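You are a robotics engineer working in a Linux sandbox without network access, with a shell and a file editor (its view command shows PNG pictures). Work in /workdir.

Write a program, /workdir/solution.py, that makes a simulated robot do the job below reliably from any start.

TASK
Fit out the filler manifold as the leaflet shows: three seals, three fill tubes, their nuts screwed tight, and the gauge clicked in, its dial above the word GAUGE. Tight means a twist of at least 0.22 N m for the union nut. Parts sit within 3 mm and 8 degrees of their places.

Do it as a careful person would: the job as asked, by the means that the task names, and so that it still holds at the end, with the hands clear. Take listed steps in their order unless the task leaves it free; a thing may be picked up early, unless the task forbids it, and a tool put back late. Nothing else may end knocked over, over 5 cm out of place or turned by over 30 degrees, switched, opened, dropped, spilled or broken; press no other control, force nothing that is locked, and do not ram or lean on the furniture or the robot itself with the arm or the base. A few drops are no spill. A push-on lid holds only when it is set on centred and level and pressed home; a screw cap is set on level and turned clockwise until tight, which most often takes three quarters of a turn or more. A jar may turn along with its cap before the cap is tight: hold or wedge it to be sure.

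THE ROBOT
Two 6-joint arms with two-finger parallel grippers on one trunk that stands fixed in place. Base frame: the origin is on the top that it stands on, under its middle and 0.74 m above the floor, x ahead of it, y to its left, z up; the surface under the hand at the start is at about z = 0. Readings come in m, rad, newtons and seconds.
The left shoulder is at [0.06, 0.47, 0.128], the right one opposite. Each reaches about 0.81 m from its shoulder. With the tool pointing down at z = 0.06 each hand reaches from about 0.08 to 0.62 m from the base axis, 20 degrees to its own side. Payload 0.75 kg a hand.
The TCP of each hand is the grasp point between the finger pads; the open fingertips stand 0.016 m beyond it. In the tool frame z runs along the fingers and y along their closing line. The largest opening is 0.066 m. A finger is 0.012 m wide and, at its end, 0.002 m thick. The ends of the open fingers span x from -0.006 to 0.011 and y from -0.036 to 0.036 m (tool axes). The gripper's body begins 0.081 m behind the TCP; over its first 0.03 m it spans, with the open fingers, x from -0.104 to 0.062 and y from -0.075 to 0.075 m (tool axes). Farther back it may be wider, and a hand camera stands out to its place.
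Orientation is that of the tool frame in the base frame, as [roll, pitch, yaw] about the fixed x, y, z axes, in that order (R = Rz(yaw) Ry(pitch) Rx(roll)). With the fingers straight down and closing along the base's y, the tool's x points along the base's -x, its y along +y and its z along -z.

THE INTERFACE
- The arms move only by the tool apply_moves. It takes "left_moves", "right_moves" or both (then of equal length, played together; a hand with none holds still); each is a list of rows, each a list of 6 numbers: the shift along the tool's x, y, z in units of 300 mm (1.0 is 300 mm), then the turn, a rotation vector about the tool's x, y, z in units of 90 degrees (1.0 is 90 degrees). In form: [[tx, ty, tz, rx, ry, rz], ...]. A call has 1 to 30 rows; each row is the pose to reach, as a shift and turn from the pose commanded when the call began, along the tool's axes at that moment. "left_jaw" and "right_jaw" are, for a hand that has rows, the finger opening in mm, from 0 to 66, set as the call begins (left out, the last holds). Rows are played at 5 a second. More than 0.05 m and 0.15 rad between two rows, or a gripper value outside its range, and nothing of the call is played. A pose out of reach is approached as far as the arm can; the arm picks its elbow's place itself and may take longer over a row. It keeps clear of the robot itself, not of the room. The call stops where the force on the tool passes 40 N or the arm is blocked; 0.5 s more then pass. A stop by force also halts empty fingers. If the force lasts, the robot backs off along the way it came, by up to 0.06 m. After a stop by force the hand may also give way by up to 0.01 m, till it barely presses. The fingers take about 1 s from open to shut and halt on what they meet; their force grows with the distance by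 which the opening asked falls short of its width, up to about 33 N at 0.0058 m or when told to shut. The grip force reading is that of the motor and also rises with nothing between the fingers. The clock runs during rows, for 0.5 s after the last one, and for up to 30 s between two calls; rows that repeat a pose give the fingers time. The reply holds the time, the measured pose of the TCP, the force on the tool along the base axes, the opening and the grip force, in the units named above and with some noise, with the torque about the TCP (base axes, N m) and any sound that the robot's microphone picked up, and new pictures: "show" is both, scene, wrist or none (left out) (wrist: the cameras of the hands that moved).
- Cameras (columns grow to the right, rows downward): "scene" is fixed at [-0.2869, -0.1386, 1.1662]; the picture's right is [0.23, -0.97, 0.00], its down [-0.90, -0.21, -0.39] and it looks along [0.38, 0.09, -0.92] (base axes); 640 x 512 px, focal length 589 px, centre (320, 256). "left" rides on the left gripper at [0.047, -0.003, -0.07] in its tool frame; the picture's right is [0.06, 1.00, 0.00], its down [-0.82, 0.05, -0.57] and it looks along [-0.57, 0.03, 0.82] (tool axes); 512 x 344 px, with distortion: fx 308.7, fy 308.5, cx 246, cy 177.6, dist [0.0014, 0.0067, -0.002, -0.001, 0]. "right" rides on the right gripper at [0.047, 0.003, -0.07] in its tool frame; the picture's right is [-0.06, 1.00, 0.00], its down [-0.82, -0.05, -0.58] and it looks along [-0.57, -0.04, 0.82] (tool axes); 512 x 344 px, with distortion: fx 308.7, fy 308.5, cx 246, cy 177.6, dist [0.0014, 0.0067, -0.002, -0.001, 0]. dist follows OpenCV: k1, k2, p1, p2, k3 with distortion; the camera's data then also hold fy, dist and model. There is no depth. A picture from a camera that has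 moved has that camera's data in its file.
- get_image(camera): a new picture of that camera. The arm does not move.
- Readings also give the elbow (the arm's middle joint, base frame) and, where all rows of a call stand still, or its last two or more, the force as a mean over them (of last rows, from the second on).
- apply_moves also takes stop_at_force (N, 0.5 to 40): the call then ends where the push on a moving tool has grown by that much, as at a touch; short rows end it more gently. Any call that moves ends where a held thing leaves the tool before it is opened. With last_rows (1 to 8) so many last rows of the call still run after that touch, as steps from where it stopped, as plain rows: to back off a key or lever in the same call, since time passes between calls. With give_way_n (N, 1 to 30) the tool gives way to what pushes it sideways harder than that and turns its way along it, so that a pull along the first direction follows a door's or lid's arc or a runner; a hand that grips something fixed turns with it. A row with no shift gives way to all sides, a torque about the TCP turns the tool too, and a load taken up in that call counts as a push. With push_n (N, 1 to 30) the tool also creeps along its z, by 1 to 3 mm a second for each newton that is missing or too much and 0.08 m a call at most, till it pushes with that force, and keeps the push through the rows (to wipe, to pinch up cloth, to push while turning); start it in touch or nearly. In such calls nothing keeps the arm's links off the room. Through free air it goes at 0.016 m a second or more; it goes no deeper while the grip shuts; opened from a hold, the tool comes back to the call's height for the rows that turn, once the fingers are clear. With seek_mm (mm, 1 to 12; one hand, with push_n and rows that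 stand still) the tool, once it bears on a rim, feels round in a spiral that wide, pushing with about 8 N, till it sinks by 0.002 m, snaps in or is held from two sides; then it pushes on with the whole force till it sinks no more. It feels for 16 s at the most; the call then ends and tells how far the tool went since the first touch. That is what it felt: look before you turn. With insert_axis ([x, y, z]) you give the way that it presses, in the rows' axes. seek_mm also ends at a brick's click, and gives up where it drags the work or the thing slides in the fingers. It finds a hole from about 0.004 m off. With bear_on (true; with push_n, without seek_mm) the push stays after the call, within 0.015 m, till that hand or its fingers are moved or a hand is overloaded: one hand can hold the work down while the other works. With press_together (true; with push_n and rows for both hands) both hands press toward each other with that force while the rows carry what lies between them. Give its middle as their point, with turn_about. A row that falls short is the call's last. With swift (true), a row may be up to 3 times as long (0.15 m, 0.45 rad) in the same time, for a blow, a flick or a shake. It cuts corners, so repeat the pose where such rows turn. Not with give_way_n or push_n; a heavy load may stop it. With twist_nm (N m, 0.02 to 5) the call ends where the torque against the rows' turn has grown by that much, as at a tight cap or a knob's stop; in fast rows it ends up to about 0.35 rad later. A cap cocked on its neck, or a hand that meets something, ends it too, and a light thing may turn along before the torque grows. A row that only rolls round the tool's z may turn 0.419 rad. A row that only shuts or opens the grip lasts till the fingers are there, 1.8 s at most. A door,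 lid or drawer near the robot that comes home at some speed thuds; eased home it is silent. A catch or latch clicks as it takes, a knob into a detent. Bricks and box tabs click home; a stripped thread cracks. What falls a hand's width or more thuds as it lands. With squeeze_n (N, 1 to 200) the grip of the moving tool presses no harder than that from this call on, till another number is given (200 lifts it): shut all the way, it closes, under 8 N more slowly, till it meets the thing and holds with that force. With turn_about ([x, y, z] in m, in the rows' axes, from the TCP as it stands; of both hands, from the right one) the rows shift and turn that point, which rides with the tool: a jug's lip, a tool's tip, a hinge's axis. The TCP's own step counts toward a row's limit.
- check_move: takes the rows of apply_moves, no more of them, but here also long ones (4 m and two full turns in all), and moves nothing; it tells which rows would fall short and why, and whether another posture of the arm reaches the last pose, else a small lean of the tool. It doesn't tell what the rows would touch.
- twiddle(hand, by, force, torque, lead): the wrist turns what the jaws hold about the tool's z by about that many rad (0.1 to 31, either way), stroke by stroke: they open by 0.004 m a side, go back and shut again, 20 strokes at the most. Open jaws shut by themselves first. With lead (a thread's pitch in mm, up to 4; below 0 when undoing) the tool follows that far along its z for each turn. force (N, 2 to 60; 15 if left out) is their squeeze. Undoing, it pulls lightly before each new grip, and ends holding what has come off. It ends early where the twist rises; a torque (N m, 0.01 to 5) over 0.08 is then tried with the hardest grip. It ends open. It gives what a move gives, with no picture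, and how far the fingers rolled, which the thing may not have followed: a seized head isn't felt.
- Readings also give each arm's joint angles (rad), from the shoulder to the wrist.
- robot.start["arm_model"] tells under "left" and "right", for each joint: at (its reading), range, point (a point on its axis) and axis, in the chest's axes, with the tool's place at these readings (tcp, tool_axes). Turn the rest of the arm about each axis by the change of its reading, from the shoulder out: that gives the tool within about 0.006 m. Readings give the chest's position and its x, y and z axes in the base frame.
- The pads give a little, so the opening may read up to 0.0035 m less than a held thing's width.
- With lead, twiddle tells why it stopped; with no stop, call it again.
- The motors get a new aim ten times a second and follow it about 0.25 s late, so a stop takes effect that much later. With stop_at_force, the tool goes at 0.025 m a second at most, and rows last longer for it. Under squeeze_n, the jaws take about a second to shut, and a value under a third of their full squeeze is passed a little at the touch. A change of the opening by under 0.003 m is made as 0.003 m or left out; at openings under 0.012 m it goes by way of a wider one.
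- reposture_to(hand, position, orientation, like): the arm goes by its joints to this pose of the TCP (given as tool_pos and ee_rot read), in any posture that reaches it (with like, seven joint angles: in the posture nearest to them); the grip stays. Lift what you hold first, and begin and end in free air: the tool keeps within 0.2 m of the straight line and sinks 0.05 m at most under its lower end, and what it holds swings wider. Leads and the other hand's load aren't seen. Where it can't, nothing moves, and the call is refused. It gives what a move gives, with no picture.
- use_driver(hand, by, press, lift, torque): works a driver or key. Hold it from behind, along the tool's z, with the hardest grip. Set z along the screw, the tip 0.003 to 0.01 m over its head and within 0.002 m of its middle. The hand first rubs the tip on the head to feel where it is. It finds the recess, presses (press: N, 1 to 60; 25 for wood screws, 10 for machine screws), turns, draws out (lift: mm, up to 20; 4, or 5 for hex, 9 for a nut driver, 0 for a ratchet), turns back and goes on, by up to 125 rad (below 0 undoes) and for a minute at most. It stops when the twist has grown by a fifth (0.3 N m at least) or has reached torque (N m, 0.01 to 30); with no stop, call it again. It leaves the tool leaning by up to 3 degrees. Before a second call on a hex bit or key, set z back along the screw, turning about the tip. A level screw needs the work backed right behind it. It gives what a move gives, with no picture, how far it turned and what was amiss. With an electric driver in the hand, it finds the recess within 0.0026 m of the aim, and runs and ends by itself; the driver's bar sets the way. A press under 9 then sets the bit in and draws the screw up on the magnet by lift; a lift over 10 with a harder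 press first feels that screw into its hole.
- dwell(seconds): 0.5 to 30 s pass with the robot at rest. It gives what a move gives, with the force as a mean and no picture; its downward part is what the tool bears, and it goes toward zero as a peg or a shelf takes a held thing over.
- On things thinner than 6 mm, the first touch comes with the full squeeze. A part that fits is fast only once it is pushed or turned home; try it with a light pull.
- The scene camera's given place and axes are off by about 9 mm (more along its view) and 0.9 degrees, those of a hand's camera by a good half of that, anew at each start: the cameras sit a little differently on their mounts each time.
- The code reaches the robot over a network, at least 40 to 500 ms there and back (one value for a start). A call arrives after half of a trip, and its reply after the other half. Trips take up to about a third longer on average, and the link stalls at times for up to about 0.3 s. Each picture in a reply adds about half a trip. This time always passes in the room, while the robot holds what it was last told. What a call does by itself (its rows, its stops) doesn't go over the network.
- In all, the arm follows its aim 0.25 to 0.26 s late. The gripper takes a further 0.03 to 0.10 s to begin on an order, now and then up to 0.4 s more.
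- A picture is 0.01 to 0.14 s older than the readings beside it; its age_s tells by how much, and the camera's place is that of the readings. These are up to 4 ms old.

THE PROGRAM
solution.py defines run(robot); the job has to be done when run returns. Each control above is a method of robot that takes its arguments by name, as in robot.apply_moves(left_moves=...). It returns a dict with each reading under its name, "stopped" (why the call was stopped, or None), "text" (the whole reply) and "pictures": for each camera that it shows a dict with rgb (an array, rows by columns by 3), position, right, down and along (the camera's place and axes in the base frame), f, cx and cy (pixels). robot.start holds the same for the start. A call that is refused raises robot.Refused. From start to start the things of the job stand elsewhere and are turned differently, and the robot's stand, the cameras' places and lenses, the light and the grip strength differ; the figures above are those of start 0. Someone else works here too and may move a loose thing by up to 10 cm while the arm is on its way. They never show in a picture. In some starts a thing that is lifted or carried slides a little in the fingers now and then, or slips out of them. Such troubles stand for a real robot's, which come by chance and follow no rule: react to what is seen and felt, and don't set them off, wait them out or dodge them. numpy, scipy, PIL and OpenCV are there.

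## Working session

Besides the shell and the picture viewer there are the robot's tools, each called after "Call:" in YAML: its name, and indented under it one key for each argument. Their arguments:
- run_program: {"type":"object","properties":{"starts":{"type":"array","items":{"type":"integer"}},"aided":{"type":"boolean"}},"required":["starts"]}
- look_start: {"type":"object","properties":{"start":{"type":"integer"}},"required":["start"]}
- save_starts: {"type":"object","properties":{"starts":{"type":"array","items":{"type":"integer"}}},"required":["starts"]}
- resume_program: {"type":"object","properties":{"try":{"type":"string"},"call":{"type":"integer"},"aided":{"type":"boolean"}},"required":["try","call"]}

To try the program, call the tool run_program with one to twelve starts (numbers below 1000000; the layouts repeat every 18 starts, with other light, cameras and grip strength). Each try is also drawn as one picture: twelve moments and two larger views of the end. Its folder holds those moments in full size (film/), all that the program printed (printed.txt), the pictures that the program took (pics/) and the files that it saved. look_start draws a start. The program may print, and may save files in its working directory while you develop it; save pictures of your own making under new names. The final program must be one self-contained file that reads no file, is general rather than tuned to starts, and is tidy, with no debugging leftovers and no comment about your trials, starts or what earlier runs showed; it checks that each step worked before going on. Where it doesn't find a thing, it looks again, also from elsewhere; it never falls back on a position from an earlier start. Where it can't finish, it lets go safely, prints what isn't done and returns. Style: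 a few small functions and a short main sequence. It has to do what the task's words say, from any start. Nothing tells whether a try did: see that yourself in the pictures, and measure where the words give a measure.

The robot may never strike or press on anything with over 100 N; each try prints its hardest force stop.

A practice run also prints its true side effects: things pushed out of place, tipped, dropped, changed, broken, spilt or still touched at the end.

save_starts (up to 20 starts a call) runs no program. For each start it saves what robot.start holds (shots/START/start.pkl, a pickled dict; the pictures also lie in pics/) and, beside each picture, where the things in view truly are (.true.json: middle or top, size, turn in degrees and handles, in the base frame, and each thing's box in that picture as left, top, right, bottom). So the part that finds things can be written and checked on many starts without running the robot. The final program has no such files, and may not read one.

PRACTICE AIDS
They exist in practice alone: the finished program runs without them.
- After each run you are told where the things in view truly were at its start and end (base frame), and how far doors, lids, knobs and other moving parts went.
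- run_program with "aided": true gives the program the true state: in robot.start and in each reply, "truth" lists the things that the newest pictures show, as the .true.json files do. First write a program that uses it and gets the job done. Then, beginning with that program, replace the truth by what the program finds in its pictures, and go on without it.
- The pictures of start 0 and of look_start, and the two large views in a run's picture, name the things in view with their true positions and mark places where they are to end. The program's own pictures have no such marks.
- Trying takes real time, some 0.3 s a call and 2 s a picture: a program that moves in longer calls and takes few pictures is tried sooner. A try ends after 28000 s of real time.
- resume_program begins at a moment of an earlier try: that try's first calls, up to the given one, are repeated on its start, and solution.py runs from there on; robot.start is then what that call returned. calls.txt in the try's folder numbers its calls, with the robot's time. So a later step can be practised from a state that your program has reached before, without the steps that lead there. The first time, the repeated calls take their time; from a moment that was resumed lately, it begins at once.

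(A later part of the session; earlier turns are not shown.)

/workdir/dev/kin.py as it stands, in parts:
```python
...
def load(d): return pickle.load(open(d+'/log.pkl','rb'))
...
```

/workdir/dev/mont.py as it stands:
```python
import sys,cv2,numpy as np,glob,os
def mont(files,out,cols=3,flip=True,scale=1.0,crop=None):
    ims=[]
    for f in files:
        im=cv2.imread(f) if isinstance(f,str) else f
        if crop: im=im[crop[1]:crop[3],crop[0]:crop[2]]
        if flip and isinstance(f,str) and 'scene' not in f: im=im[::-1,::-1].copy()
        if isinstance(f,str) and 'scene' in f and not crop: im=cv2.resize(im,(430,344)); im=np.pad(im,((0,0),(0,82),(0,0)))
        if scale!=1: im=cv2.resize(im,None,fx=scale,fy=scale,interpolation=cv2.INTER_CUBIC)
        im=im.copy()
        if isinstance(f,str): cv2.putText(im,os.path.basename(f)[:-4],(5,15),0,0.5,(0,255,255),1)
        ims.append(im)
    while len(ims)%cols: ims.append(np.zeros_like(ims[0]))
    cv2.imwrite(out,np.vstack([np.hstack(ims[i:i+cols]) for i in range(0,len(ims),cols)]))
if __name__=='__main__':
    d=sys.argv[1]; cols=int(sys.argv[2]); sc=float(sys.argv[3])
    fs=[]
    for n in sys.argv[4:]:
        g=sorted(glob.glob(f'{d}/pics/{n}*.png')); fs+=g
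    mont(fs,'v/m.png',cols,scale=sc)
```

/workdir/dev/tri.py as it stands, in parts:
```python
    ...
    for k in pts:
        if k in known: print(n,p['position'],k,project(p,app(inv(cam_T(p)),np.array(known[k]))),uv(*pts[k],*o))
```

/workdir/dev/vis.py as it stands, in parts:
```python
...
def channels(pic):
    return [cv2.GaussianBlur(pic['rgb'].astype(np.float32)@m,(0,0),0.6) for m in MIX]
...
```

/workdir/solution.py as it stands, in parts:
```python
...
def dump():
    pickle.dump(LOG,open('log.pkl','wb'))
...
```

```bash
cd /workdir; cat > src/a_space.py <<'E'
"""Fits out the filler manifold: three seals, three fill tubes, three union nuts and the gauge.

Each arm calibrates itself on the manifold with its hand camera. Things are found by matching models
to those pictures, and paths are planned round them. Lengths are in m and angles in rad, in the base
frame; the tables of part dimensions are in mm.
"""
import itertools

import cv2
import numpy as np
from scipy.optimize import least_squares
from scipy.sparse.csgraph import dijkstra
from scipy.spatial.transform import Rotation

MM = 1e-3
DEG = np.pi / 180
X, Y, Z = np.eye(3)


class Trouble(Exception):
    """A step did not work."""


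# ---------------------------------------------------------------- poses and solids

def rot(vector):
    vector = np.asarray(vector, float)
    return Rotation.from_rotvec(vector.reshape(-1, 3)).as_matrix().reshape(vector.shape + (3,))


def turn_of(T):
    return Rotation.from_matrix(T[..., :3, :3].reshape(-1, 3, 3)).as_rotvec().reshape(T.shape[:-2] + (3,))


def pose(place=(0, 0, 0), axes=np.eye(3)):
    place = np.asarray(place, float)
    T = np.zeros(np.broadcast_shapes(place.shape[:-1], axes.shape[:-2]) + (4, 4))
    T[..., :3, :3], T[..., :3, 3], T[..., 3, 3] = axes, place, 1
    return T


def flat_pose(x, y, yaw=0.0):
    x, y, yaw = np.broadcast_arrays(x, y, yaw)
    return pose(np.stack([x, y, 0 * x], -1), rot(yaw[..., None] * Z))


def from_twist(twist):
    return pose(twist[..., :3], rot(twist[..., 3:]))


def to_twist(T):
    return np.concatenate([T[..., :3, 3], turn_of(T)], -1)


def inv(T):
    return np.linalg.inv(T)


def apply(T, points):
    return points @ np.swapaxes(T[..., :3, :3], -1, -2) + T[..., None, :3, 3]


def norm(vectors):
    return np.linalg.norm(vectors, axis=-1)


def grid(*axes):
    return np.stack(np.meshgrid(*axes, indexing='ij'), -1).reshape(-1, len(axes))


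def box(xs, ys, zs):
    """A solid is its frame and its half sizes with a rounding radius; this one from limits in mm."""
    limits = np.array([xs, ys, zs]) * MM
    return pose(limits.mean(1)), np.r_[np.ptp(limits, axis=1) / 2, 0]


def rod(a, b, radius):
    """A cylinder between two points, all in mm."""
    a, b = np.array(a) * MM, np.array(b) * MM
    axes = Rotation.align_vectors([b - a], [Z])[0].as_matrix()
    return pose((a + b) / 2, axes), np.array([0, 0, norm(b - a) / 2, radius * MM])


def placed(T, solids):
    return [(T @ frame, size) for frame, size in solids]


def distance(points, solids):
    """Signed distance from each point to the nearest solid."""
    def join(a, b):
        return np.hypot(np.maximum(a, 0), np.maximum(b, 0)) + np.minimum(np.maximum(a, b), 0)

    flat = points.reshape(-1, 3).T.astype(np.float32)
    nearest = np.full(flat.shape[1], np.inf, np.float32)
    for frame, size in solids:
        frame, size = frame.astype(np.float32), size.astype(np.float32)
        x, y, z = np.abs(frame[:3, :3].T @ (flat - frame[:3, 3:])) - size[:3, None]
        nearest = np.minimum(nearest, join(join(x, y) - size[3], z))
    return nearest.reshape(points.shape[:-1])


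def in_sight(eye, points, solids):
    way = eye - points
    steps = np.geomspace(0.004, 0.3, 28)
    steps = np.minimum(steps / norm(way)[:, None], 1)
    return distance(points[:, None] + steps[..., None] * way[:, None], solids).min(1) > -0.3 * MM


# ---------------------------------------------------------------- kinematics

UPPER_ARM = np.array([0.05955, 0, 0.3])
FOREARM = 0.3
HAND = 0.1997
WRIST_TO_TOOL = rot(Y * np.pi / 2)
JOINT_LOW = np.array([-2.6, -1.3, 0.45, -2.4, 0.25, -3.0])
JOINT_HIGH = np.array([2.6, 1.18, 3.0, 2.4, 2.15, 3.0])

# Spreads of what the calibration finds: joint zeros, foot, give under load, and the tool's mount.
ERROR_SPREAD = np.r_[[0.06] * 6, [0.008] * 3, [0.006] * 4, [0.002] * 3, [0.005] * 3]


def shoulder(side):
    return np.array([0.06, 0.47 * side, 0.128])


def chain(q, side):
    """The tool's pose and each joint's point and axis, for joint angles q (side: left 1, right -1)."""
    links = [shoulder(side), 0 * X, UPPER_ARM, FOREARM * X, 0 * X, 0 * X]
    local = np.array([-side * Z, Y, Y, -side * X, Y, -side * X])
    turns = rot((q - [0, 0, np.pi / 2, 0, 0, 0])[..., None] * local)
    R, p = np.broadcast_to(np.eye(3), q.shape[:-1] + (3, 3)), 0
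    points, axes = [], []
    for j in range(6):
        p = p + R @ links[j]
        points.append(p)
        axes.append(R @ local[j])
        R = R @ turns[..., j, :, :]
    R = R @ WRIST_TO_TOOL
    return pose(p + HAND * R[..., 2], R), np.stack(points, -2), np.stack(axes, -2)


def solve_chain(T, side):
    """Joint angles for tool poses, elbow up; a pose beyond reach gives an elbow out of range."""
    x, y, z = np.moveaxis(T[..., :3, 3] - HAND * T[..., :3, 2] - shoulder(side), -1, 0)
    upper, kink = norm(UPPER_ARM), np.arctan2(UPPER_ARM[0], UPPER_ARM[2])
    bend = np.arccos(np.clip((x * x + y * y + z * z - upper ** 2 - FOREARM ** 2) / (2 * upper * FOREARM), -1, 1))
    lean = np.arctan2(np.hypot(x, y), z) - np.arctan2(FOREARM * np.sin(bend), upper + FOREARM * np.cos(bend))
    heading = np.arctan2(y, x)
    forearm = rot(heading[..., None] * Z) @ rot((lean + bend - np.pi / 2)[..., None] * Y)
    M = np.swapaxes(forearm, -1, -2) @ T[..., :3, :3] @ WRIST_TO_TOOL.T
    return np.stack([-side * heading, lean - kink, bend + kink, -side * np.arctan2(M[..., 1, 0], -M[..., 2, 0]),
                     np.arccos(np.clip(M[..., 0, 0], -1, 1)), -side * np.arctan2(M[..., 0, 1], M[..., 0, 2])], -1)


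def joint_errors(q, side, errors):
    """How far the joints truly lie from their readings."""
    tool, points, axes = chain(q, side)
    hand = apply(tool, np.array([[-0.015, 0, -0.1]]))[..., 0, :]
    torque = np.zeros(q.shape)
    for joints, weight, centre in ((2, 9, points[..., 2, :]), (3, 6, points[..., 4, :]), (5, 7, hand)):
        torque[..., :joints] += (np.cross(centre[..., None, :] - points, -weight * Z) * axes).sum(-1)[..., :joints]
    return errors[:6] + np.r_[0, errors[9:13], 0] * torque


def true_pose(q, side, errors):
    return pose(errors[6:9]) @ chain(q + joint_errors(q, side, errors), side)[0] @ from_twist(errors[13:])


def tool_axes(yaw, pitch=0.0):
    """Fingers down and the camera toward yaw; pitch then swings the fingertips toward the camera's side."""
    yaw, pitch = np.broadcast_arrays(yaw, pitch)
    return rot(yaw[..., None] * Z) @ rot(-pitch[..., None] * Y) @ np.diag([1.0, -1, -1])


E
cat > src/b_arm.py <<'E'
# ---------------------------------------------------------------- the arm

OPEN = 0.066

# Balls (x, y, z, radius) in the tool frame; a finger's y counts from its pad.
FINGER_BALLS = MM * np.array([
    (1, 1.5, 13, 3), (6.5, 1.5, 13, 3), (-1, 3, 4, 4.5), (7, 4, 4, 5), (-6, 6, -10, 7), (7, 8, -10, 8),
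    (-11, 9, -28, 10), (11, 11, -28, 11), (-12, 12, -52, 14), (12, 12, -52, 14)])
HAND_BALLS = MM * np.array([
    (-80, 0, -113, 33), (0, -58, -90, 23), (0, 58, -90, 23), (52, 0, -84, 18), (0, -30, -90, 23), (0, 0, -90, 23),
    (0, 30, -90, 23), (-45, 0, -125, 22), (0, 0, -125, 36), (0, 0, -160, 34), (0, 0, -200, 38)])
NO_BALLS = np.zeros((0, 4))

# Command minus reading of a joint at rest: the middle and half the width of its friction band.
LAG_MIDDLE = MM * np.array([0, -16, 0, 10, -4, 0])
LAG_BAND = MM * np.array([3.5, 11, 8, 3.5, 5, 2.5])


class Arm:
    """One arm: its readings, its calibration, and moves that allow for the friction of its joints."""

    def __init__(self, robot, name):
        self.robot, self.name, self.side = robot, name, 1 if name == 'left' else -1
        self.errors = np.zeros(len(ERROR_SPREAD))
        self.sightings = []
        self.load = NO_BALLS
        self.read(robot.start)
        self.eye = inv(chain(self.q, self.side)[0]) @ camera_pose(robot.start['pictures'][name])
        self.forget_aim()

    def read(self, reply):
        axes = Rotation.from_euler('xyz', reply[self.name + '_ee_rot']).as_matrix()
        self.q = solve_chain(pose(reply[self.name + '_tool_pos'], axes), self.side)
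        self.width = reply[self.name + '_grip_width']
        self.reply = reply

    def forget_aim(self):
        """After a stop or a move of the robot's own, the command is known only from the readings."""
        self.lag = LAG_MIDDLE.copy()
        self.aim = self.q + self.lag

    def tool(self, q=None):
        return true_pose(self.q if q is None else q, self.side, self.errors)

    def joints(self, T):
        """The readings at which the tool truly has these poses."""
        q = solve_chain(pose(-self.errors[6:9]) @ T @ inv(from_twist(self.errors[13:])), self.side)
        q = q - joint_errors(q - self.errors[:6], self.side, self.errors)
        q[..., 5] = (q[..., 5] + np.pi) % (2 * np.pi) - np.pi
        return q

    def slack(self, q):
        """How far the nearest joint is from its limit."""
        both = np.stack([q, q + self.errors[:6]])
        return np.minimum(both - JOINT_LOW, JOINT_HIGH - both).min((0, -1))

    def solids(self):
        _, points, _ = chain(self.q + self.errors[:6], self.side)
        return [rod(points[1] / MM, points[2] / MM, 50), rod(points[2] / MM, points[4] / MM, 50),
                *placed(self.tool(), [box((-104, 70), (-80, 80), (-240, 16))])]

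    def clearance(self, q, solids, width=None, load=None):
        """The least gap between the arm, with what it holds, and the solids or the arm itself."""
        finger = FINGER_BALLS + [0, (self.width if width is None else width) / 2, 0, 0]
        balls = np.vstack([HAND_BALLS, finger, finger * [1, -1, 1, 1], self.load if load is None else load])
        tool, points, _ = chain(q + self.errors[:6], self.side)
        hand = apply(tool, balls[:, :3]) + self.errors[6:9]
        share = np.array([0, 0.2, 0.4, 0.6, 0.8])[:, None]
        elbow = points[..., 2:3, :] + self.errors[6:9]
        links = np.concatenate([elbow + share * (points[..., 4:5, :] - points[..., 2:3, :]),
                                elbow + share[1:3] * (points[..., 1:2, :] - points[..., 2:3, :])], -2)
        radii = np.array([0.05, 0.04, 0.035, 0.035, 0.032, 0.045, 0.045])
        own = norm(hand[..., :4, None, :] - links[..., None, :, :]) - balls[:4, 3:] - radii
        gaps = distance(np.concatenate([hand, links], -2), solids) - np.r_[balls[:, 3], radii]
        return np.minimum(gaps.min(-1), own.min((-1, -2)) + 0.01)

    def send(self, aims, jaw=None, **options):
        """Plays commanded joint angles, one row each."""
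        if jaw is not None:
            options[self.name + '_jaw'] = float(jaw / MM)
        for first in range(0, len(aims), 20):
            part = aims[first:first + 20]
            steps = inv(chain(self.aim, self.side)[0]) @ chain(part, self.side)[0]
            rows = to_twist(steps) / np.repeat([0.3, np.pi / 2], 3)
            shown = options if first + 20 >= len(aims) else {**options, 'show': 'none'}
            self.read(self.robot.apply_moves(**{self.name + '_moves': rows.tolist()}, **shown))
            self.aim = part[-1]
            if self.reply['stopped'] or 'out of reach' in self.reply['text']:
                self.forget_aim()
                raise Trouble(f"the {self.name} arm was held up: {self.reply['stopped'] or 'out of reach'}")

    def follow(self, path, rest=1, **options):
        """Moves through joint readings; each joint's command leads by the friction it has to overcome."""
        way = path[-1] - (path[-3] if len(path) > 2 and norm(path[-1] - self.q) > 0.3 else self.q)
        way = np.where(np.abs(way) > 0.8 * MM, np.sign(way), 0)
        lead, before = self.aim - self.q, self.q
        lead = np.where(way > 0, np.maximum(lead, self.lag + LAG_BAND),
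                        np.where(way < 0, np.minimum(lead, self.lag - LAG_BAND), lead))
        self.send(np.vstack([path] + [path[-1]] * rest) + lead, **options)
        lead = self.aim - self.q
        self.lag = np.where(np.abs(self.q - before) > 1.2 * MM, lead - way * LAG_BAND,
                            np.clip(self.lag, lead - 1.5 * LAG_BAND, lead + 1.5 * LAG_BAND))

    def hold(self, rows, **options):
        self.send(np.tile(self.aim, (rows, 1)), **options)

    def line(self, start, goal, step):
        """Joint readings along the straight way between two tool poses."""
        shift, turn = goal[:3, 3] - start[:3, 3], turn_of(goal @ inv(start))
        count = int(max(norm(shift) / step, norm(turn) / (4 * step))) + 1
        share = np.arange(1, count + 1)[:, None] / count
        return self.joints(pose(start[:3, 3] + share * shift, rot(share * turn) @ start[:3, :3]))

    def glide(self, goal, step=0.012, **options):
        path = self.line(self.tool(), goal, step)
        if self.slack(path).min() < -0.035:
            raise Trouble(f'the {self.name} arm cannot reach there')
        self.follow(path, **options)

    def miss(self, goal, point=0 * X):
        """Where a point that rides with the tool is, less where it would be with the tool at the goal."""
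        return (self.tool() - goal)[:3] @ np.r_[point, 1]

    def settle(self, goal, point=0 * X, within=0.5 * MM, tries=6):
        for _ in range(tries):
            self.glide(goal)
            if norm(self.miss(goal, point) * [1, 1, 0.5]) < within:
                break

    def travel(self, goal, solids, step=0.035, **options):
        """Goes to joint readings by a way that keeps clear of the solids."""
        corners = find_way(self, goal, solids)
        path = []
        for a, b in zip(corners, corners[1:]):
            tools = chain(np.linspace(a, b, 21), self.side)[0]
            moves = to_twist(inv(tools[:-1]) @ tools[1:])
            rows = 20 * max(norm(moves[:, :3]).max() / step, norm(moves[:, 3:]).max() / 0.115)
            path.extend(np.linspace(a, b, int(max(rows, np.abs(b - a).max() / 0.15)) + 2)[1:])
            path.append(b)
        self.follow(np.array(path[:-1]), **options)

    def view(self):
        return View(self.reply['pictures'][self.name], self.tool() @ self.eye, finger_outlines(self.eye, self.width))


def find_way(arm, goal, solids, margin=0.022):
    """Corners of a free way in joint space: a lazy search through random postures."""
    ends = np.array([arm.q, goal])
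    room = arm.clearance(ends, solids) - 0.002

    def free(a, b):
        q = np.linspace(a, b, int(norm((b - a) * weights) / 0.012) + 3)
        wanted = (room + 0.12 * norm((q[:, None] - ends) * weights)).min(1)
        return np.all(arm.clearance(q, solids) > np.minimum(wanted, margin))

    weights = np.array([0.5, 0.5, 0.4, 0.2, 0.2, 0.1])
    if free(*ends):
        return ends
    random = np.random.default_rng(0)
    for spread in (0.2, 0.35, 0.6):
        share = np.clip(random.uniform(-0.4, 1.4, (400, 1)), 0, 1)
        nodes = ends[0] + share * (ends[1] - ends[0]) + random.normal(0, spread, (400, 6)) * random.random((400, 1))
        nodes = np.vstack([ends, nodes[(arm.slack(nodes) > 0) & (arm.clearance(nodes, solids) > margin)][:120]])
        cost = norm((nodes[:, None] - nodes) * weights) + 0.03
        checked = {}
        for _ in range(300):
            after = dijkstra(cost, indices=1, return_predecessors=True)[1]
            if after[0] < 0:
                break
            way = [0]
            while way[-1] != 1:
                way.append(after[way[-1]])
            for a, b in zip(way, way[1:]):
                if not checked.get((a, b)) and not checked.setdefault((a, b), free(nodes[a], nodes[b])):
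                    cost[a, b] = cost[b, a] = 0
                    break
            else:
                return nodes[way]
    raise Trouble(f'the {arm.name} arm has no free way')


E
cat > src/c_vision.py <<'E'
# ---------------------------------------------------------------- pictures and models

# Pictures in which edges are sought, and the kinds of surface that a model's marks lie on.
RED, GREY, BLUISH, YELLOWISH, BACKDROP = range(5)
TABLE, LIGHT, DARK, BLUE, BRASS = range(5)

FINGER_OUTLINE = MM * np.array([(15.3, 17.8, -20), (8.7, 0, 15.9), (-1.5, -0.15, 15.3), (-14.6, 3.55, -20.15)])


def camera_pose(picture):
    axes = Rotation.from_matrix(np.array([picture['right'], picture['down'], picture['along']]).T)
    return pose(picture['position'], axes.as_matrix())


def finger_outlines(eye, width):
    """The part of a hand picture that each finger hides, as corners in the camera's frame."""
    c, a, b, d = FINGER_OUTLINE + Y * width / 2
    outline = np.array([b, a, c, c + 0.2 * Y, 2 * d - b + 0.2 * Y, 2 * d - b])
    return [apply(inv(eye), outline * [1, side, 1]) for side in (1, -1)]


def ramp(value, low, high):
    return np.clip((value - low) / (high - low), 0, 1)


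def sample(image, pixels):
    shape, flat = pixels.shape[:-1], pixels.reshape(-1, 2).astype(np.float32)
    padded = np.pad(flat, ((0, -len(flat) % 256 + 256), (0, 0))).reshape(-1, 256, 2)
    values = cv2.remap(image, padded, None, cv2.INTER_LINEAR, borderMode=cv2.BORDER_CONSTANT)
    return values.reshape((-1,) + image.shape[2:])[:len(flat)].reshape(shape + image.shape[2:])


class View:
    """A picture with its camera's pose, its colour channels and how likely each kind of surface is."""

    def __init__(self, picture, camera, hidden=()):
        self.picture, self.camera = picture, camera
        self.free = np.pad(np.ones(np.array(picture['rgb'].shape[:2]) - 8, np.float32), 4)
        for outline in hidden:
            corners = outline[:, :2] / outline[:, 2:] * picture['f'] + [picture['cx'], picture['cy']]
            cv2.fillPoly(self.free, [np.int32(corners)], 0)
        self.free = cv2.erode(self.free, np.ones((5, 5)))
        r, g, b = np.moveaxis(cv2.GaussianBlur(picture['rgb'].astype(np.float32), (0, 0), 0.6), -1, 0)
        grey, teal = (r + g + b) / 3, (g + b) / 2 - r
        blue, brass = ramp((b - g) / (grey + 12), 0.3, 0.6), ramp((r - b) / (grey + 12), 0.45, 0.8)
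        table = ramp(teal / (grey + 12), 0.17, 0.33) * (1 - blue)
        level = np.percentile(grey[table > 0.9], 60) if np.sum(table > 0.9) > 2000 else 75.0
        plain = 1 - np.maximum.reduce([table, blue, brass])
        self.channels = [r, grey, b - g, r - b, np.maximum(2 * teal, grey - 0.8 * level)]
        self.kinds = [table * ramp(grey / level, 0.35, 0.55), plain * ramp(grey / level, 1.15, 1.5),
                      np.maximum(plain * ramp(grey / level, 1.25, 0.95), ramp(grey / level, 0.65, 0.45)), blue, brass]

    def pixels(self, points):
        local = (points - self.camera[:3, 3]) @ self.camera[:3, :3]
        x, y = np.moveaxis(np.clip(local[..., :2] / np.maximum(local[..., 2:], 1e-4), -2, 2), -1, 0)
        k1, k2, p1, p2, k3 = self.picture.get('dist', np.zeros(5))
        r2 = x * x + y * y
        gain = 1 + r2 * (k1 + r2 * (k2 + r2 * k3))
        u, v = x * gain + 2 * p1 * x * y + p2 * (r2 + 2 * x * x), y * gain + p1 * (r2 + 2 * y * y) + 2 * p2 * x * y
        f = self.picture['f']
        return np.stack([f * u + self.picture['cx'], self.picture.get('fy', f) * v + self.picture['cy']], -1)

    def shows(self, points):
        return sample(self.free, self.pixels(points)) > 0.99

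    def agreement(self, marks, T):
        """For each pose and mark: whether the picture shows that kind of surface there; hidden is 0.4."""
        pixels = self.pixels(apply(T, marks[:, :3]))
        value = np.zeros(pixels.shape[:-1], np.float32)
        for kind in np.unique(marks[:, 3]).astype(int):
            value[..., marks[:, 3] == kind] = sample(self.kinds[kind], pixels[..., marks[:, 3] == kind, :])
        return np.where(sample(self.free, pixels) > 0.99, value, 0.4)

    def edge_pixels(self, edges, T):
        points = apply(T, edges[:, :3])
        pixels = self.pixels(points)
        along = self.pixels(points + 1e-4 * edges[:, 3:6] @ T[:3, :3].T) - pixels
        along /= norm(along)[:, None] + 1e-12
        return pixels, np.c_[along[:, 1], -along[:, 0]]

    def seek_edges(self, edges, T, reach):
        """For each edge point: the nearest strong step across it, its normal, and whether it is in view and found."""
        pixels, normals = self.edge_pixels(edges, T)
        steps = np.arange(-reach - 1, reach + 1.01, 0.5)
        profile = np.zeros((len(edges), len(steps)), np.float32)
        for channel in np.unique(edges[:, 6]).astype(int):
            rows = edges[:, 6] == channel
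            across, along = pixels[rows, None] + steps[:, None] * normals[rows, None], normals[rows, None, ::-1] * [1, -1]
            profile[rows] = sum(sample(self.channels[channel], across + k * along) for k in (-1, 0, 1)) / 3
        slope, steps = profile[:, 2:] - profile[:, :-2], steps[1:-1]
        peaks = np.where((slope[:, 1:-1] >= slope[:, 2:]) & (slope[:, 1:-1] > slope[:, :-2]), slope[:, 1:-1], 0)
        i, k = np.arange(len(edges)), np.argmax(peaks * np.exp(-0.5 * (steps[1:-1] / reach) ** 2), axis=1)
        a, b, c = slope[i, k], slope[i, k + 1], slope[i, k + 2]
        offset = steps[k + 1] + np.clip(0.25 * (a - c) / np.minimum(a - 2 * b + c, -1e-3), -0.5, 0.5)
        found = pixels + offset[:, None] * normals
        shown = sample(self.free, pixels) > 0.99
        return found, normals, shown, shown & (peaks[i, k] > 4) & (sample(self.free, found) > 0.99)


def line_edge(a, b, channel, count):
    """Edge points (place, direction, channel) from a to b in mm; the channel is higher on their left."""
    a, b = np.array(a) * MM, np.array(b) * MM
    share = (np.arange(count)[:, None] + 0.7) / (count + 0.4)
    return np.c_[a + share * (b - a), np.tile((b - a) / norm(b - a), (count, 1)), np.full(count, channel)]


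def outline_edge(corners, channel, counts):
    ends = zip(corners, np.roll(corners, -1, 0), itertools.cycle(counts))
    return np.vstack([line_edge(a, b, channel, count) for a, b, count in ends])


def level_outline(xs, ys, z, channel, counts):
    return outline_edge([(xs[0], ys[0], z), (xs[1], ys[0], z), (xs[1], ys[1], z), (xs[0], ys[1], z)], channel, counts)


def circle(centre, radius, count):
    angle = (np.arange(count) + 0.5) * 2 * np.pi / count
    return (np.array(centre) + radius * np.c_[np.cos(angle), np.sin(angle), 0 * angle]) * MM


def ring_edge(centre, radius, channel, count, hole=False):
    along = np.cross(Z, circle((0, 0, 0), 1 / MM, count))
    return np.c_[circle(centre, radius, count), -along if hole else along, np.full(count, channel)]


def marks(kind, points):
    points = np.reshape(points, (-1, 3))
    return np.c_[points, np.full(len(points), kind)]


def fit_edges(sights, T, spread, reaches):
    """Refines a pose on (view, edges) pairs; spread is how unsure each of its six parts is.

    Returns the pose, the share of the edge points in view that it explains, and its covariance.
    """
    def residuals(x):
        trial = T @ from_twist(x * spread)
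        return np.concatenate([((view.pixels(apply(trial, points)) - found) * normals).sum(-1)
                               for view, points, found, normals in matches], -1)

    x, spread = np.zeros(6), np.array(spread, float)
    for reach in reaches:
        matches, in_view, now = [], 0, T @ from_twist(x * spread)
        for view, model in sights:
            edges = model(apply(inv(now), view.camera[None, :3, 3])[0])
            found, normals, shown, good = view.seek_edges(edges, now, reach)
            matches.append((view, edges[good, :3], found[good], normals[good]))
            in_view += shown.sum()
        for _ in range(4):
            trials = residuals(x + 1e-3 * np.eye(7, 6, -1))
            error, slopes = trials[0], (trials[1:] - trials[0]) / 1e-3
            weights = 1 / (error ** 2 + (reach / 5) ** 2)
            information = (slopes * weights) @ slopes.T + np.eye(6)
            x = x - np.linalg.solve(information, (slopes * weights) @ error + x)
    share = np.sum(np.abs(residuals(x)) < 0.9) / max(in_view, 12)
    return T @ from_twist(x * spread), share, inv(information) * np.outer(spread, spread)


def edge_support(view, edges, T, pixel_shifts):
    """How much edge the picture shows along the model's edges, for each way of shifting their pixels."""
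    pixels, normals = view.edge_pixels(edges, T)
    total = 0
    for channel in np.unique(edges[:, 6]).astype(int):
        image = cv2.GaussianBlur(np.log(np.maximum(view.channels[channel], 0) + 20), (0, 0), 2)
        slopes = np.dstack([cv2.Sobel(image, -1, 1, 0), cv2.Sobel(image, -1, 0, 1)]) * view.free[..., None] / 8
        rows = edges[:, 6] == channel
        total += np.clip((sample(slopes, pixel_shifts(pixels[rows])) * normals[rows]).sum(-1), 0, 0.04).sum(-1)
    return total


def best_matches(view, model_marks, poses, count):
    """The poses whose marks agree best with the picture, weeded out by the first few marks."""
    for used, keep in ((3, 6000), (12, 600), (len(model_marks), count)):
        scores = view.agreement(model_marks[:used], poses).mean(-1)
        best = np.argsort(-scores)[:keep]
        poses, scores = poses[best], scores[best]
    return poses, scores


E
python3 - <<'E'
import pickle,numpy as np
exec(open('/workdir/src/a_space.py').read())
w=0
for i in range(54):
    s=pickle.load(open(f'/workdir/shots/{i}/start.pkl','rb'))
    for h,side in (('left',1),('right',-1)):
        T=pose(s[h+'_tool_pos'],Rotation.from_euler('xyz',s[h+'_ee_rot']).as_matrix()); q=solve_chain(T,side)
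        w=max(w,abs(q-np.delete(s[h+'_joint angles'],2)).max(),abs(chain(q,side)[0]-T).max())
print(w, sorted({round(pickle.load(open(f'/workdir/shots/{i}/start.pkl','rb'))['pictures']['left']['f']) for i in range(54)}))
E
```

```text
0.008687096991454146 [309]
```

```bash
cd /workdir; cat > src/d_models.py <<'E'
# ---------------------------------------------------------------- the station and its parts

PORTS = MM * np.array([(0, 75, 150), (0, 0, 150), (0, -75, 150)])
SOCKET = MM * np.array([0, -145, 160])

MANIFOLD_SOLIDS = [
    box((-50, 50), (-189.6, 149.6), (0, 7.4)), box((-25, 25), (-175, 135), (105.7, 137.5)),
    rod((0, -160, 0), (0, -160, 110), 10), rod((0, 120, 0), (0, 120, 110), 10),
    rod((0, 135, 121.6), (0, 156, 121.6), 25), rod((0, -145, 137), (0, -145, 160), 10.8),
    *[rod((0, y, 137), (0, y, 150), 15) for y in (75, 0, -75)]]
MANIFOLD_MARKS = np.vstack([
    marks(BRASS, MM * np.array([0, -152, 160])), marks(LIGHT, MM * grid([0], [38, -110, -38, 110], [137.5])),
    marks(DARK, PORTS - 0.003 * Z), marks(BRASS, circle((0, -145, 160), 7.5, 4)),
    marks(LIGHT, MM * grid([-17, 17], [-165, -110, -38, 38, 110], [137.5]))])
MANIFOLD_EDGES = np.vstack([
    level_outline((-25.1, 25.1), (-175, 135), 137.5, RED, (8, 40)),
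    level_outline((-49.9, 49.9), (-189.6, 149.6), 7.4, RED, (10, 30)),
    ring_edge((0, -145, 160.1), 10.8, YELLOWISH, 24)])
MANIFOLD_HOLES = np.vstack([ring_edge((0, -145, 159.2), 4.8, YELLOWISH, 12, hole=True),
                            *[ring_edge((0, y, 147.3), 6.8, GREY, 12, hole=True) for y in (75, 0, -75)]])
MANIFOLD_FRONT = np.vstack([
    line_edge((-25.1, -175, 105.7), (-25.1, 135, 105.7), RED, 30),
    *[outline_edge([(-25.1, y + w, 115.3), (-25.1, y - w, 115.3), (-25.1, y - w, 126.8), (-25.1, y + w, 126.8)], RED, (4, 2))
      for y, w in ((75, 20.1), (0, 20.1), (-75, 20.1), (-145, 18.1))]])

ROBOT_SOLIDS = [
    box((-2000, 2000), (-2000, 2000), (-100, 0)), rod((0, 0, 0), (0, 0, 55), 52), rod((0, 0, 0), (-8, 0, 100), 36),
    rod((0, 0, 60), (-200, 0, 610), 30),
    *[solid for y in (470, -470) for solid in (rod((60, y, 0), (60, y, 20), 108), rod((60, y, 0), (60, y, 160), 72),
                                               box((-160, 60), (y - 55, y + 55), (0, 85)))]]


def manifold_edges(eye):
    front = MANIFOLD_FRONT if (-0.025 - eye[0]) > 0.25 * norm(eye - PORTS[1]) else MANIFOLD_FRONT[:0]
    edges = np.vstack([MANIFOLD_EDGES, front])
    near_lip = (edges[:, 6] == YELLOWISH) & (((edges[:, :3] - SOCKET) * (eye - SOCKET))[:, :2].sum(1) > 0)
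    return np.vstack([edges[in_sight(eye, edges[:, :3], MANIFOLD_SOLIDS) & ~near_lip], MANIFOLD_HOLES])


def finger_edges(width):
    sides = []
    for side in (1, -1):
        corners = (FINGER_OUTLINE + Y * width / 2)[::-side] * [1, side, 1] / MM
        sides += [line_edge(a, b, BACKDROP, count) for a, b, count in zip(corners, corners[1:], (14, 5, 14))]
    return np.vstack(sides)


E
cat > src/e_calib.py <<'E'
# ---------------------------------------------------------------- calibration

class Station:
    """What is known of the bench: the two arms, where the fixtures stand and where the parts lie."""

    def __init__(self, robot):
        self.left, self.right = self.arms = Arm(robot, 'left'), Arm(robot, 'right')
        self.manifold = None
        self.fixtures = [box((-2000, 2000), (-2000, 2000), (0, 245)), box((450, 900), (-2000, 2000), (0, 2000))]
        self.parts = []

    def other(self, arm):
        return self.left if arm is self.right else self.right

    def solids(self, arm, but=None, other_arm=True):
        parts = [solid for part in self.parts if part is not but for solid in part.solids()]
        return ROBOT_SOLIDS + self.fixtures + parts + (self.other(arm).solids() if other_arm else [])

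    def go(self, arm, q, **options):
        arm.travel(q, self.solids(arm), **options)

    def look(self, arm, q):
        self.go(arm, q, rest=2, show='wrist')
        return arm.view()

    def take_turn(self, arm):
        """Puts the other arm out of the way."""
        idle = self.other(arm)
        rest = idle.joints(pose((0.27, 0.47 * idle.side, 0.34), tool_axes(np.pi, -0.1)))
        if norm(idle.q - rest) > 0.3:
            self.go(idle, rest)


def viewpoints(arm, solids, targets, ranges, yaws, pitches, margin=0.025):
    """Reachable, free joint readings at which the hand camera has a target just beyond the fingertips."""
    choice = grid(np.arange(len(targets)), ranges, yaws, pitches)
    axes = tool_axes(choice[:, 2], choice[:, 3])
    sight = np.array([0, 0, 0.035]) - arm.eye[:3, 3]
    spot = arm.eye[:3, 3] + choice[:, 1:2] * sight / norm(sight)
    q = arm.joints(pose(np.array(targets)[choice[:, 0].astype(int)] - np.einsum('nij,nj->ni', axes, spot), axes))
    q = q[arm.slack(q) > 0.04]
    return q[arm.clearance(q, solids) > margin]


def calibrate_eye(arm):
    """Finds where the hand camera sits relative to the fingers, from their outlines at several openings."""
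    sights = []
    for opening in (0.044, 0.022, OPEN):
        arm.hold(6, jaw=opening, show='wrist')
        edges = finger_edges(arm.width)
        sights.append((View(arm.reply['pictures'][arm.name], arm.eye), lambda eye, edges=edges: edges))
    shifts = MM * grid(np.arange(-18, 19, 1.2), np.arange(-14, 15, 1.2), np.arange(-18, 19, 2.4))
    support = sum(edge_support(view, model(None), pose(), shifts=shifts) for view, model in sights)
    fingers, share, _ = fit_edges(sights, pose(shifts[np.argmax(support)]), [0.01] * 3 + [0.005] * 3, (6, 4, 2.5))
    note('eye', arm.name, share, to_twist(fingers) / MM)
    if share > 0.5:
        arm.eye = inv(fingers) @ arm.eye
    return share > 0.5


def solve_errors(station):
    """Fits both arms' errors and the manifold's place to all sightings of it."""
    count = len(ERROR_SPREAD)

    def residuals(x):
        parts = [x[3:]]
        for arm, errors in zip(station.arms, x[3:].reshape(2, count) * ERROR_SPREAD):
            if arm.sightings:
                q, seen, weight = map(np.array, zip(*arm.sightings))
                twist = to_twist(inv(true_pose(q, arm.side, errors) @ arm.eye @ seen) @ flat_pose(*x[:3]))
                parts.append(np.einsum('nij,nj->ni', weight, twist).ravel())
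        return np.concatenate(parts)

    x = np.r_[to_twist(station.manifold)[[0, 1, 5]], *[arm.errors / ERROR_SPREAD for arm in station.arms]]
    result = least_squares(residuals, x, loss='soft_l1', f_scale=3, x_scale='jac', max_nfev=25)
    station.manifold = flat_pose(*result.x[:3])
    station.left.errors, station.right.errors = result.x[3:].reshape(2, count) * ERROR_SPREAD
    note('solve', result.x[:3], 'rms', np.sqrt(np.mean(result.fun[2 * count:] ** 2)), abs(result.fun[2 * count:]).max())


def match_manifold(view, guess, span):
    """Fits the manifold to a picture in which it may lie up to span radians off its guess."""
    edges = manifold_edges(apply(inv(guess), view.camera[None, :3, 3])[0])
    steps = np.arange(-span, span + 1e-6, 0.009)
    turns = view.camera @ pose(axes=rot(grid(steps, steps, steps[::2]))) @ inv(view.camera)
    start = turns[np.argmax(edge_support(view, edges[::3], guess, turns=turns))] @ guess
    return fit_edges([(view, manifold_edges)], start, [0.03] * 3 + [0.1] * 3, (12, 8, 5, 3, 2.5))


def sight_manifold(station, arm, view):
    """Adds what this picture shows of the manifold to the calibration; says whether it showed it."""
    if arm.sightings:
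        guesses, span = [station.manifold], 0.11 if len(arm.sightings) < 4 else 0.036
    else:
        guesses, span = search(view, MANIFOLD_MARKS, 0.004, np.arange(-180, 180, 3) * DEG, 0.6, 2), 0.045
    fits = [match_manifold(view, guess, span) for guess in guesses]
    T, share, covariance = max(fits, key=lambda fit: fit[1], default=(None, 0, None))
    note('sight', arm.name, len(guesses), share, None if T is None else to_twist(T) / MM)
    if share < 0.6 or np.sum(view.shows(apply(T, MANIFOLD_EDGES[:, :3]))) < 50:
        return False
    covariance = 4 * covariance + np.diag([0.25 * MM] * 3 + [0.06 * DEG] * 3) ** 2
    arm.sightings.append((arm.q, inv(view.camera) @ T, np.linalg.cholesky(inv(covariance)).T))
    if station.manifold is None:
        station.manifold = flat_pose(*to_twist(T)[[0, 1, 5]])
    solve_errors(station)
    return True


def find_manifold(station, arm):
    """Looks along the bench from above until the hand camera is calibrated and has seen the manifold."""
    eye_known = False
    for x, y, yaw in ((0.17, 0.05, 60), (0.08, 0.05, 70), (0.25, 0.1, 50), (0.15, -0.05, 80), (0.15, 0.15, 40)):
        middle = (x, -0.03 + y * arm.side, 0.14) if station.manifold is None else station.manifold[:3, 3] + (x - 0.17, y * arm.side - 0.03, 0.14)
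        options = viewpoints(arm, station.solids(arm), [middle], (0.3, 0.27), -arm.side * DEG * (yaw + np.array([0, 15, -15, 30, -30])), DEG * np.array([45, 35, 55]))
        if len(options):
            station.look(arm, options[0])
            eye_known = eye_known or calibrate_eye(arm)
            if eye_known and sight_manifold(station, arm, arm.view()):
                return
    raise Trouble(f'the {arm.name} hand camera did not find the manifold')


def error_slopes(arm, q):
    """How the tool's pose at q, in steps of what can be seen, changes with each of the arm's errors."""
    base = inv(arm.tool(q))
    slopes = [to_twist(base @ true_pose(q, arm.side, arm.errors + step)) / 0.01 for step in 0.01 * np.diag(ERROR_SPREAD)]
    return np.stack(slopes, -1) / np.repeat([0.3 * MM, 0.12 * DEG], 3)[:, None]


def calibrate(station, arm, wanted=11):
    """Views the manifold from the postures about which the arm's calibration is least sure."""
    station.take_turn(arm)
    find_manifold(station, arm)
    tried = [arm.q]
    while len(arm.sightings) < wanted and len(tried) < 2 * wanted:
        floor = 235 if len(arm.sightings) < 4 else 180
        station.fixtures = placed(station.manifold, [box((-900, 900), (-900, 900), (0, floor)), box((170, 900), (-900, 900), (0, 270)),
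                                                     box((350, 900), (-900, 900), (0, 2000))])
        targets = apply(station.manifold, MM * grid([0], [-110, -40, 40], [137]))
        q = viewpoints(arm, station.solids(arm), targets, (0.17, 0.22, 0.3), np.arange(0, 360, 25) * DEG, np.array([-10, 5, 20, 40, 60]) * DEG)
        known = error_slopes(arm, np.array(tried)).reshape(-1, len(ERROR_SPREAD))
        slopes = error_slopes(arm, q)
        doubt = np.einsum('nij,jk,nik->n', slopes, inv(known.T @ known + np.eye(len(ERROR_SPREAD))), slopes)
        pull = 1.5 if len(arm.sightings) < 3 else 0.12
        best = q[np.argmax(np.log(doubt) - pull * norm(q - arm.q))]
        tried.append(best)
        sight_manifold(station, arm, station.look(arm, best))
    if len(arm.sightings) < wanted - 3:
        raise Trouble(f'the {arm.name} arm could not be calibrated')


E
python3 - <<'E'
s=open('/workdir/src/c_vision.py').read()
a=s.index('def edge_support'); 
s=s[:a]+'''def edge_support(view, edges, T, trials):
    """How much edge the picture shows along the model's edges at each trial pose near T."""
    normals, total = view.edge_pixels(edges, T)[1], 0
    for channel in np.unique(edges[:, 6]).astype(int):
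        image = cv2.GaussianBlur(np.log(np.maximum(view.channels[channel], 0) + 20), (0, 0), 2)
        slopes = np.dstack([cv2.Sobel(image, -1, 1, 0), cv2.Sobel(image, -1, 0, 1)]) * view.free[..., None] / 8
        rows = edges[:, 6] == channel
        steps = (sample(slopes, view.pixels(apply(trials, edges[rows, :3]))) * normals[rows]).sum(-1)
        total += np.clip(steps, 0, 0.04).sum(-1)
    return total


def search(view, model_marks, step, yaws, least, count, height=0.0):
    """Distinct upright poses on the bench at which a model's marks agree with the picture, best first."""
    anchor = model_marks[0, :3] + height * Z
    spots = grid(np.arange(-0.25, 0.7, step), np.arange(-0.75, 0.7, step), [anchor[2]])
    pixels = view.pixels(spots)
    spots = spots[sample(view.kinds[int(model_marks[0, 3])] * view.free, pixels) > 0.6]
    poses = (pose(spots)[:, None] @ pose(axes=rot(np.outer(yaws, Z))) @ pose(-model_marks[0, :3])).reshape(-1, 4, 4)
    for used, keep in ((5, 8000), (12, 2000), (len(model_marks), 2000)):
        scores = view.agreement(model_marks[:used], poses).mean(-1)
        best = np.argsort(-scores)[:keep]
        poses, scores = poses[best], scores[best]
    poses, found = poses[scores > least], []
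    while len(poses) and len(found) < count:
        found.append(poses[0])
        poses = poses[norm(poses[:, :3, 3] - poses[0, :3, 3]) > 0.02]
    return found


'''
open('/workdir/src/c_vision.py','w').write(s)
s=open('/workdir/src/e_calib.py').read()
s=s.replace("pose(), shifts=shifts)","pose(), pose(shifts))").replace("""    start = turns[np.argmax(edge_support(view, edges[::3], guess, turns=turns))] @ guess""","""    start = turns[np.argmax(edge_support(view, edges[::3], guess, turns @ guess))] @ guess""")
open('/workdir/src/e_calib.py','w').write(s)
E
cat > dev/hook.py <<'E'
# ---- development harness
import pickle, sys, time, os, traceback
np.set_printoptions(precision=3, suppress=True, linewidth=200)
_log = open('notes.txt', 'w') if __name__ != 'lib' else sys.stdout
ROBOT = [None]
def note(*a):
    a = [round(float(x), 4) if isinstance(x, (float, np.floating)) else x for x in a]
    print('[%s]' % (ROBOT[0].n if ROBOT[0] else ''), *a, file=_log, flush=True)
class Proxy:
    def __init__(s, robot, n=0):
        s.robot, s.n, s.start, s.Refused = robot, n, robot.start, robot.Refused
    def __getattr__(s, name):
        if name.startswith('__'): raise AttributeError(name)
        def call(**kw):
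            r = getattr(s.robot, name)(**kw); s.n += 1
            if r.get('truth'): s.truth = r['truth']
            extra = [l for l in r['text'].split('\n') if not l.startswith(('t:', 'left', 'right', 'chest'))]
            if extra or r['stopped']: note(name, 'TEXT', extra, r['stopped'])
            with open('calls.pkl', 'ab') as f: pickle.dump((s.n, name, kw, r), f)
            return r
        return call
VIEWS = []
_view = Arm.view
def _logged_view(self):
    v = _view(self)
    with open('views.pkl', 'ab') as f: pickle.dump((ROBOT[0].n, self.name, v.picture, self.q, self.width, self.eye, self.errors, v.camera), f)
    return v
Arm.view = _logged_view
def freeze(x):
    if isinstance(x, (list, tuple)): return type(x)(freeze(y) for y in x)
    if type(x).__name__ in ('Arm', 'Station', 'Part'): return {'__cls': type(x).__name__, **{k: freeze(v) for k, v in vars(x).items() if k not in ('robot', 'reply', 'left', 'right')}}
    return x
def thaw(x, robot):
    if isinstance(x, (list, tuple)): return type(x)(thaw(y, robot) for y in x)
    if isinstance(x, dict) and '__cls' in x:
        o = object.__new__(globals()[x['__cls']]); vars(o).update({k: thaw(v, robot) for k, v in x.items() if k != '__cls'})
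        if x['__cls'] == 'Arm': o.robot = robot; o.reply = robot.start if robot else None
        if x['__cls'] == 'Station': o.left, o.right = o.arms
        return o
    return x
def checkpoint(station, name):
    pickle.dump((ROBOT[0].n, freeze(station)), open(name + '.ck', 'wb')); note('CHECKPOINT', name)
def restore(robot, path):
    n, s = pickle.load(open(path, 'rb'))
    if robot: robot.n = n
    return thaw(s, robot)
def harness(main):
    def run(robot):
        ROBOT[0] = robot = Proxy(robot); t = time.time()
        try: main(robot)
        except Exception: note(traceback.format_exc()); print(traceback.format_exc()[-600:])
        note('real', time.time() - t, 'cpu', time.process_time())
    return run
E
cat > dev/build.sh <<'E'
#!/bin/bash
cd /workdir; cat src/*.py dev/hook.py > dev/lib.py; cat dev/lib.py dev/$1.py > solution.py; python3 -m py_compile solution.py && wc -l solution.py
E
chmod +x dev/build.sh
cat > dev/x1.py <<'E'
@harness
def run(robot):
    st = Station(robot)
    for arm in (st.right, st.left):
        calibrate(st, arm); note(arm.name, arm.errors / MM)
    checkpoint(st, 'cal')
E
dev/build.sh x1; cat > dev/t1.py <<'E'
import sys; sys.path.insert(0,'dev')
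from lib import *; import kin
L=dict(kin.load('runs/004_start6'))
class R: start=L['start']
for h,c in (('left','L'),('right','R')):
    class A(Arm):
        def hold(s,n,jaw,show): s.read(L[c+'J%d'%{0.044:36,0.022:24,0.066:66}[jaw]])
    a=A(R,h); t=time.time(); calibrate_eye(a); print(time.time()-t)
    st=Station(R); st.arms=(a,st.right) if h=='left' else (st.left,a); st.left,st.right=st.arms
    for i in range(8):
        a.read(L[c+str(i)]); t=time.time(); sight_manifold(st,a,View(a.reply['pictures'][h],a.tool()@a.eye,finger_outlines(a.eye,a.width))); print(time.time()-t)
E
python3 dev/t1.py
```

```text
800 solution.py
[] eye left 1.0 [ 0.437 -2.39   6.259  2.413  4.638 -5.115]
0.3178684711456299
[] sight left 0 0 None
0.009650707244873047
[] sight left 2 0.6243 [ 221.212    1.369   -2.119  -12.503 -102.512 -141.44 ]
[] solve [ 0.18   0.011 -0.124] rms 0.0383 0.0638
0.37018346786499023
[] sight left 1 0.6765 [ 198.046   15.404    3.88    52.391   -6.703 -109.353]
[] solve [ 0.206 -0.008 -0.03 ] rms 0.7446 1.9484
0.2920660972595215
[] sight left 1 0.9029 [205.861 -20.015  -2.573  16.283   3.801 -22.809]
[] solve [ 0.208 -0.037 -0.083] rms 2.7405 6.5908
0.1939995288848877
[] sight left 1 0.6887 [204.777 -28.875  -0.427  16.967   9.508 -76.251]
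[] solve [ 0.207 -0.019 -0.058] rms 3.6328 13.7397
0.25458502769470215
[] sight left 1 0.604 [210.407 -19.421   1.355   6.789  -8.927 -59.13 ]
[] solve [ 0.207 -0.019 -0.036] rms 4.2506 20.7615
0.1367647647857666
[] sight left 1 0.9624 [206.225 -31.276  -0.092  15.968  -1.685 -24.298]
[] solve [ 0.213 -0.016 -0.016] rms 5.7619 23.6743
0.13876771926879883
[] sight left 1 0.875 [211.465 -30.637   4.3    -8.067  -5.735 -18.279]
[] solve [ 0.208 -0.02  -0.033] rms 7.2614 31.4419
0.16959071159362793
[] eye right 0.974 [ 7.509  2.667 -4.744 -2.02   4.779  2.106]
0.21713900566101074
[] sight right 0 0 None
0.01036524772644043
[] sight right 0 0 None
0.012257814407348633
[] sight right 2 0.9348 [219.019 -28.166  -4.528 -37.785  11.579 -83.328]
[] solve [ 0.225 -0.011 -0.083] rms 0.0163 0.0332
0.2404468059539795
[] sight right 1 0.8151 [225.828  -2.581   4.295  31.715  -1.005 -81.474]
[] solve [ 0.215 -0.011 -0.001] rms 0.0817 0.1901
0.23339629173278809
[] sight right 1 0.9023 [214.182 -10.7     0.523   0.181   1.936  -0.869]
[] solve [ 0.216 -0.009 -0.008] rms 0.191 0.375
0.16417384147644043
[] sight right 1 0.6379 [214.551  -9.311   0.007   3.49    1.621  -6.557]
[] solve [ 0.215 -0.01  -0.001] rms 0.2662 0.6054
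0.22676825523376465
[] sight right 1 0.7674 [215.512  -9.802   0.43   -0.245  -1.036  -0.576]
[] solve [ 0.215 -0.009  0.001] rms 0.3307 0.7332
0.09297943115234375
[] sight right 1 0.7914 [215.112  -8.838   0.422   2.26    0.105   2.252]
[] solve [ 0.215 -0.01   0.   ] rms 0.4036 0.7707
0.09059667587280273
```

```bash
cd /workdir; cat >> dev/mont.py <<'E'
E
cat > dev/show.py <<'E'
import sys; sys.path.insert(0,'dev')
from lib import *
from mont import mont
def overlay(view, sets, scale=1, text='', crop=None):
    im=cv2.resize(view.picture['rgb'][:,:,::-1],None,fx=scale,fy=scale,interpolation=cv2.INTER_CUBIC)
    for P,col in sets:
        for u in (view.pixels(P) if P.shape[-1]==3 else P):
            if np.all(np.abs(u)<3000): cv2.circle(im,tuple(np.round(((u+.5)*scale-.5)*16).astype(int)),14,col,-1,cv2.LINE_AA,4)
    if crop is not None:
        c,h=crop; u=np.int32(view.pixels(np.array(c))*scale); h=int(h*scale); im=np.pad(im,((h,h),(h,h),(0,0))); u=np.clip(u,0,np.array(im.shape[1::-1])-2*h); im=im[u[1]:u[1]+2*h,u[0]:u[0]+2*h]
    im=im[::-1,::-1].copy(); cv2.putText(im,str(text),(5,15),0,0.5,(0,255,255),1); return im
def stream(f):
    out=[]
    with open(f,'rb') as h:
        while True:
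            try: out.append(pickle.load(h))
            except EOFError: return out
def views(run):
    V={}
    for n,name,pic,q,w,eye,err,cam in stream(run+'/views.pkl'):
        v=View(pic,cam,finger_outlines(eye,w)); v.name,v.q,v.w,v.eye,v.err,v.n=name,q,w,eye,err,n; V[n]=v
    return V
R_,G_,B_,Y_=(0,0,255),(0,255,0),(255,100,0),(0,255,255)
E
cat > dev/t1.py <<'E'
import sys; sys.path.insert(0,'dev')
from show import *; import kin, lib
L=dict(kin.load('runs/004_start6'))
class R: start=L['start']
ims=[]
mm=lib.match_manifold
def spy(view,guess,span):
    r=mm(view,guess,span); E=manifold_edges(apply(inv(r[0]), view.camera[None, :3, 3])[0])
    ims.append(overlay(view,[(apply(guess,E[:,:3]),B_),(apply(r[0],E[:,:3]),R_)],1,round(r[1],2))); return r
lib.match_manifold=spy
for h,c in (('left','L'),):
    class A(Arm):
        def hold(s,n,jaw,show): s.read(L[c+'J%d'%{0.044:36,0.022:24,0.066:66}[jaw]])
    a=A(R,h); calibrate_eye(a)
    st=Station(R); st.arms=(a,st.right) if h=='left' else (st.left,a); st.left,st.right=st.arms
    for i in range(6):
        a.read(L[c+str(i)]); sight_manifold(st,a,View(a.reply['pictures'][h],a.tool()@a.eye,finger_outlines(a.eye,a.width)))
mont(ims,'v/m.png',3)
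E
python3 dev/t1.py >/dev/null
```

```text
(no output)
```

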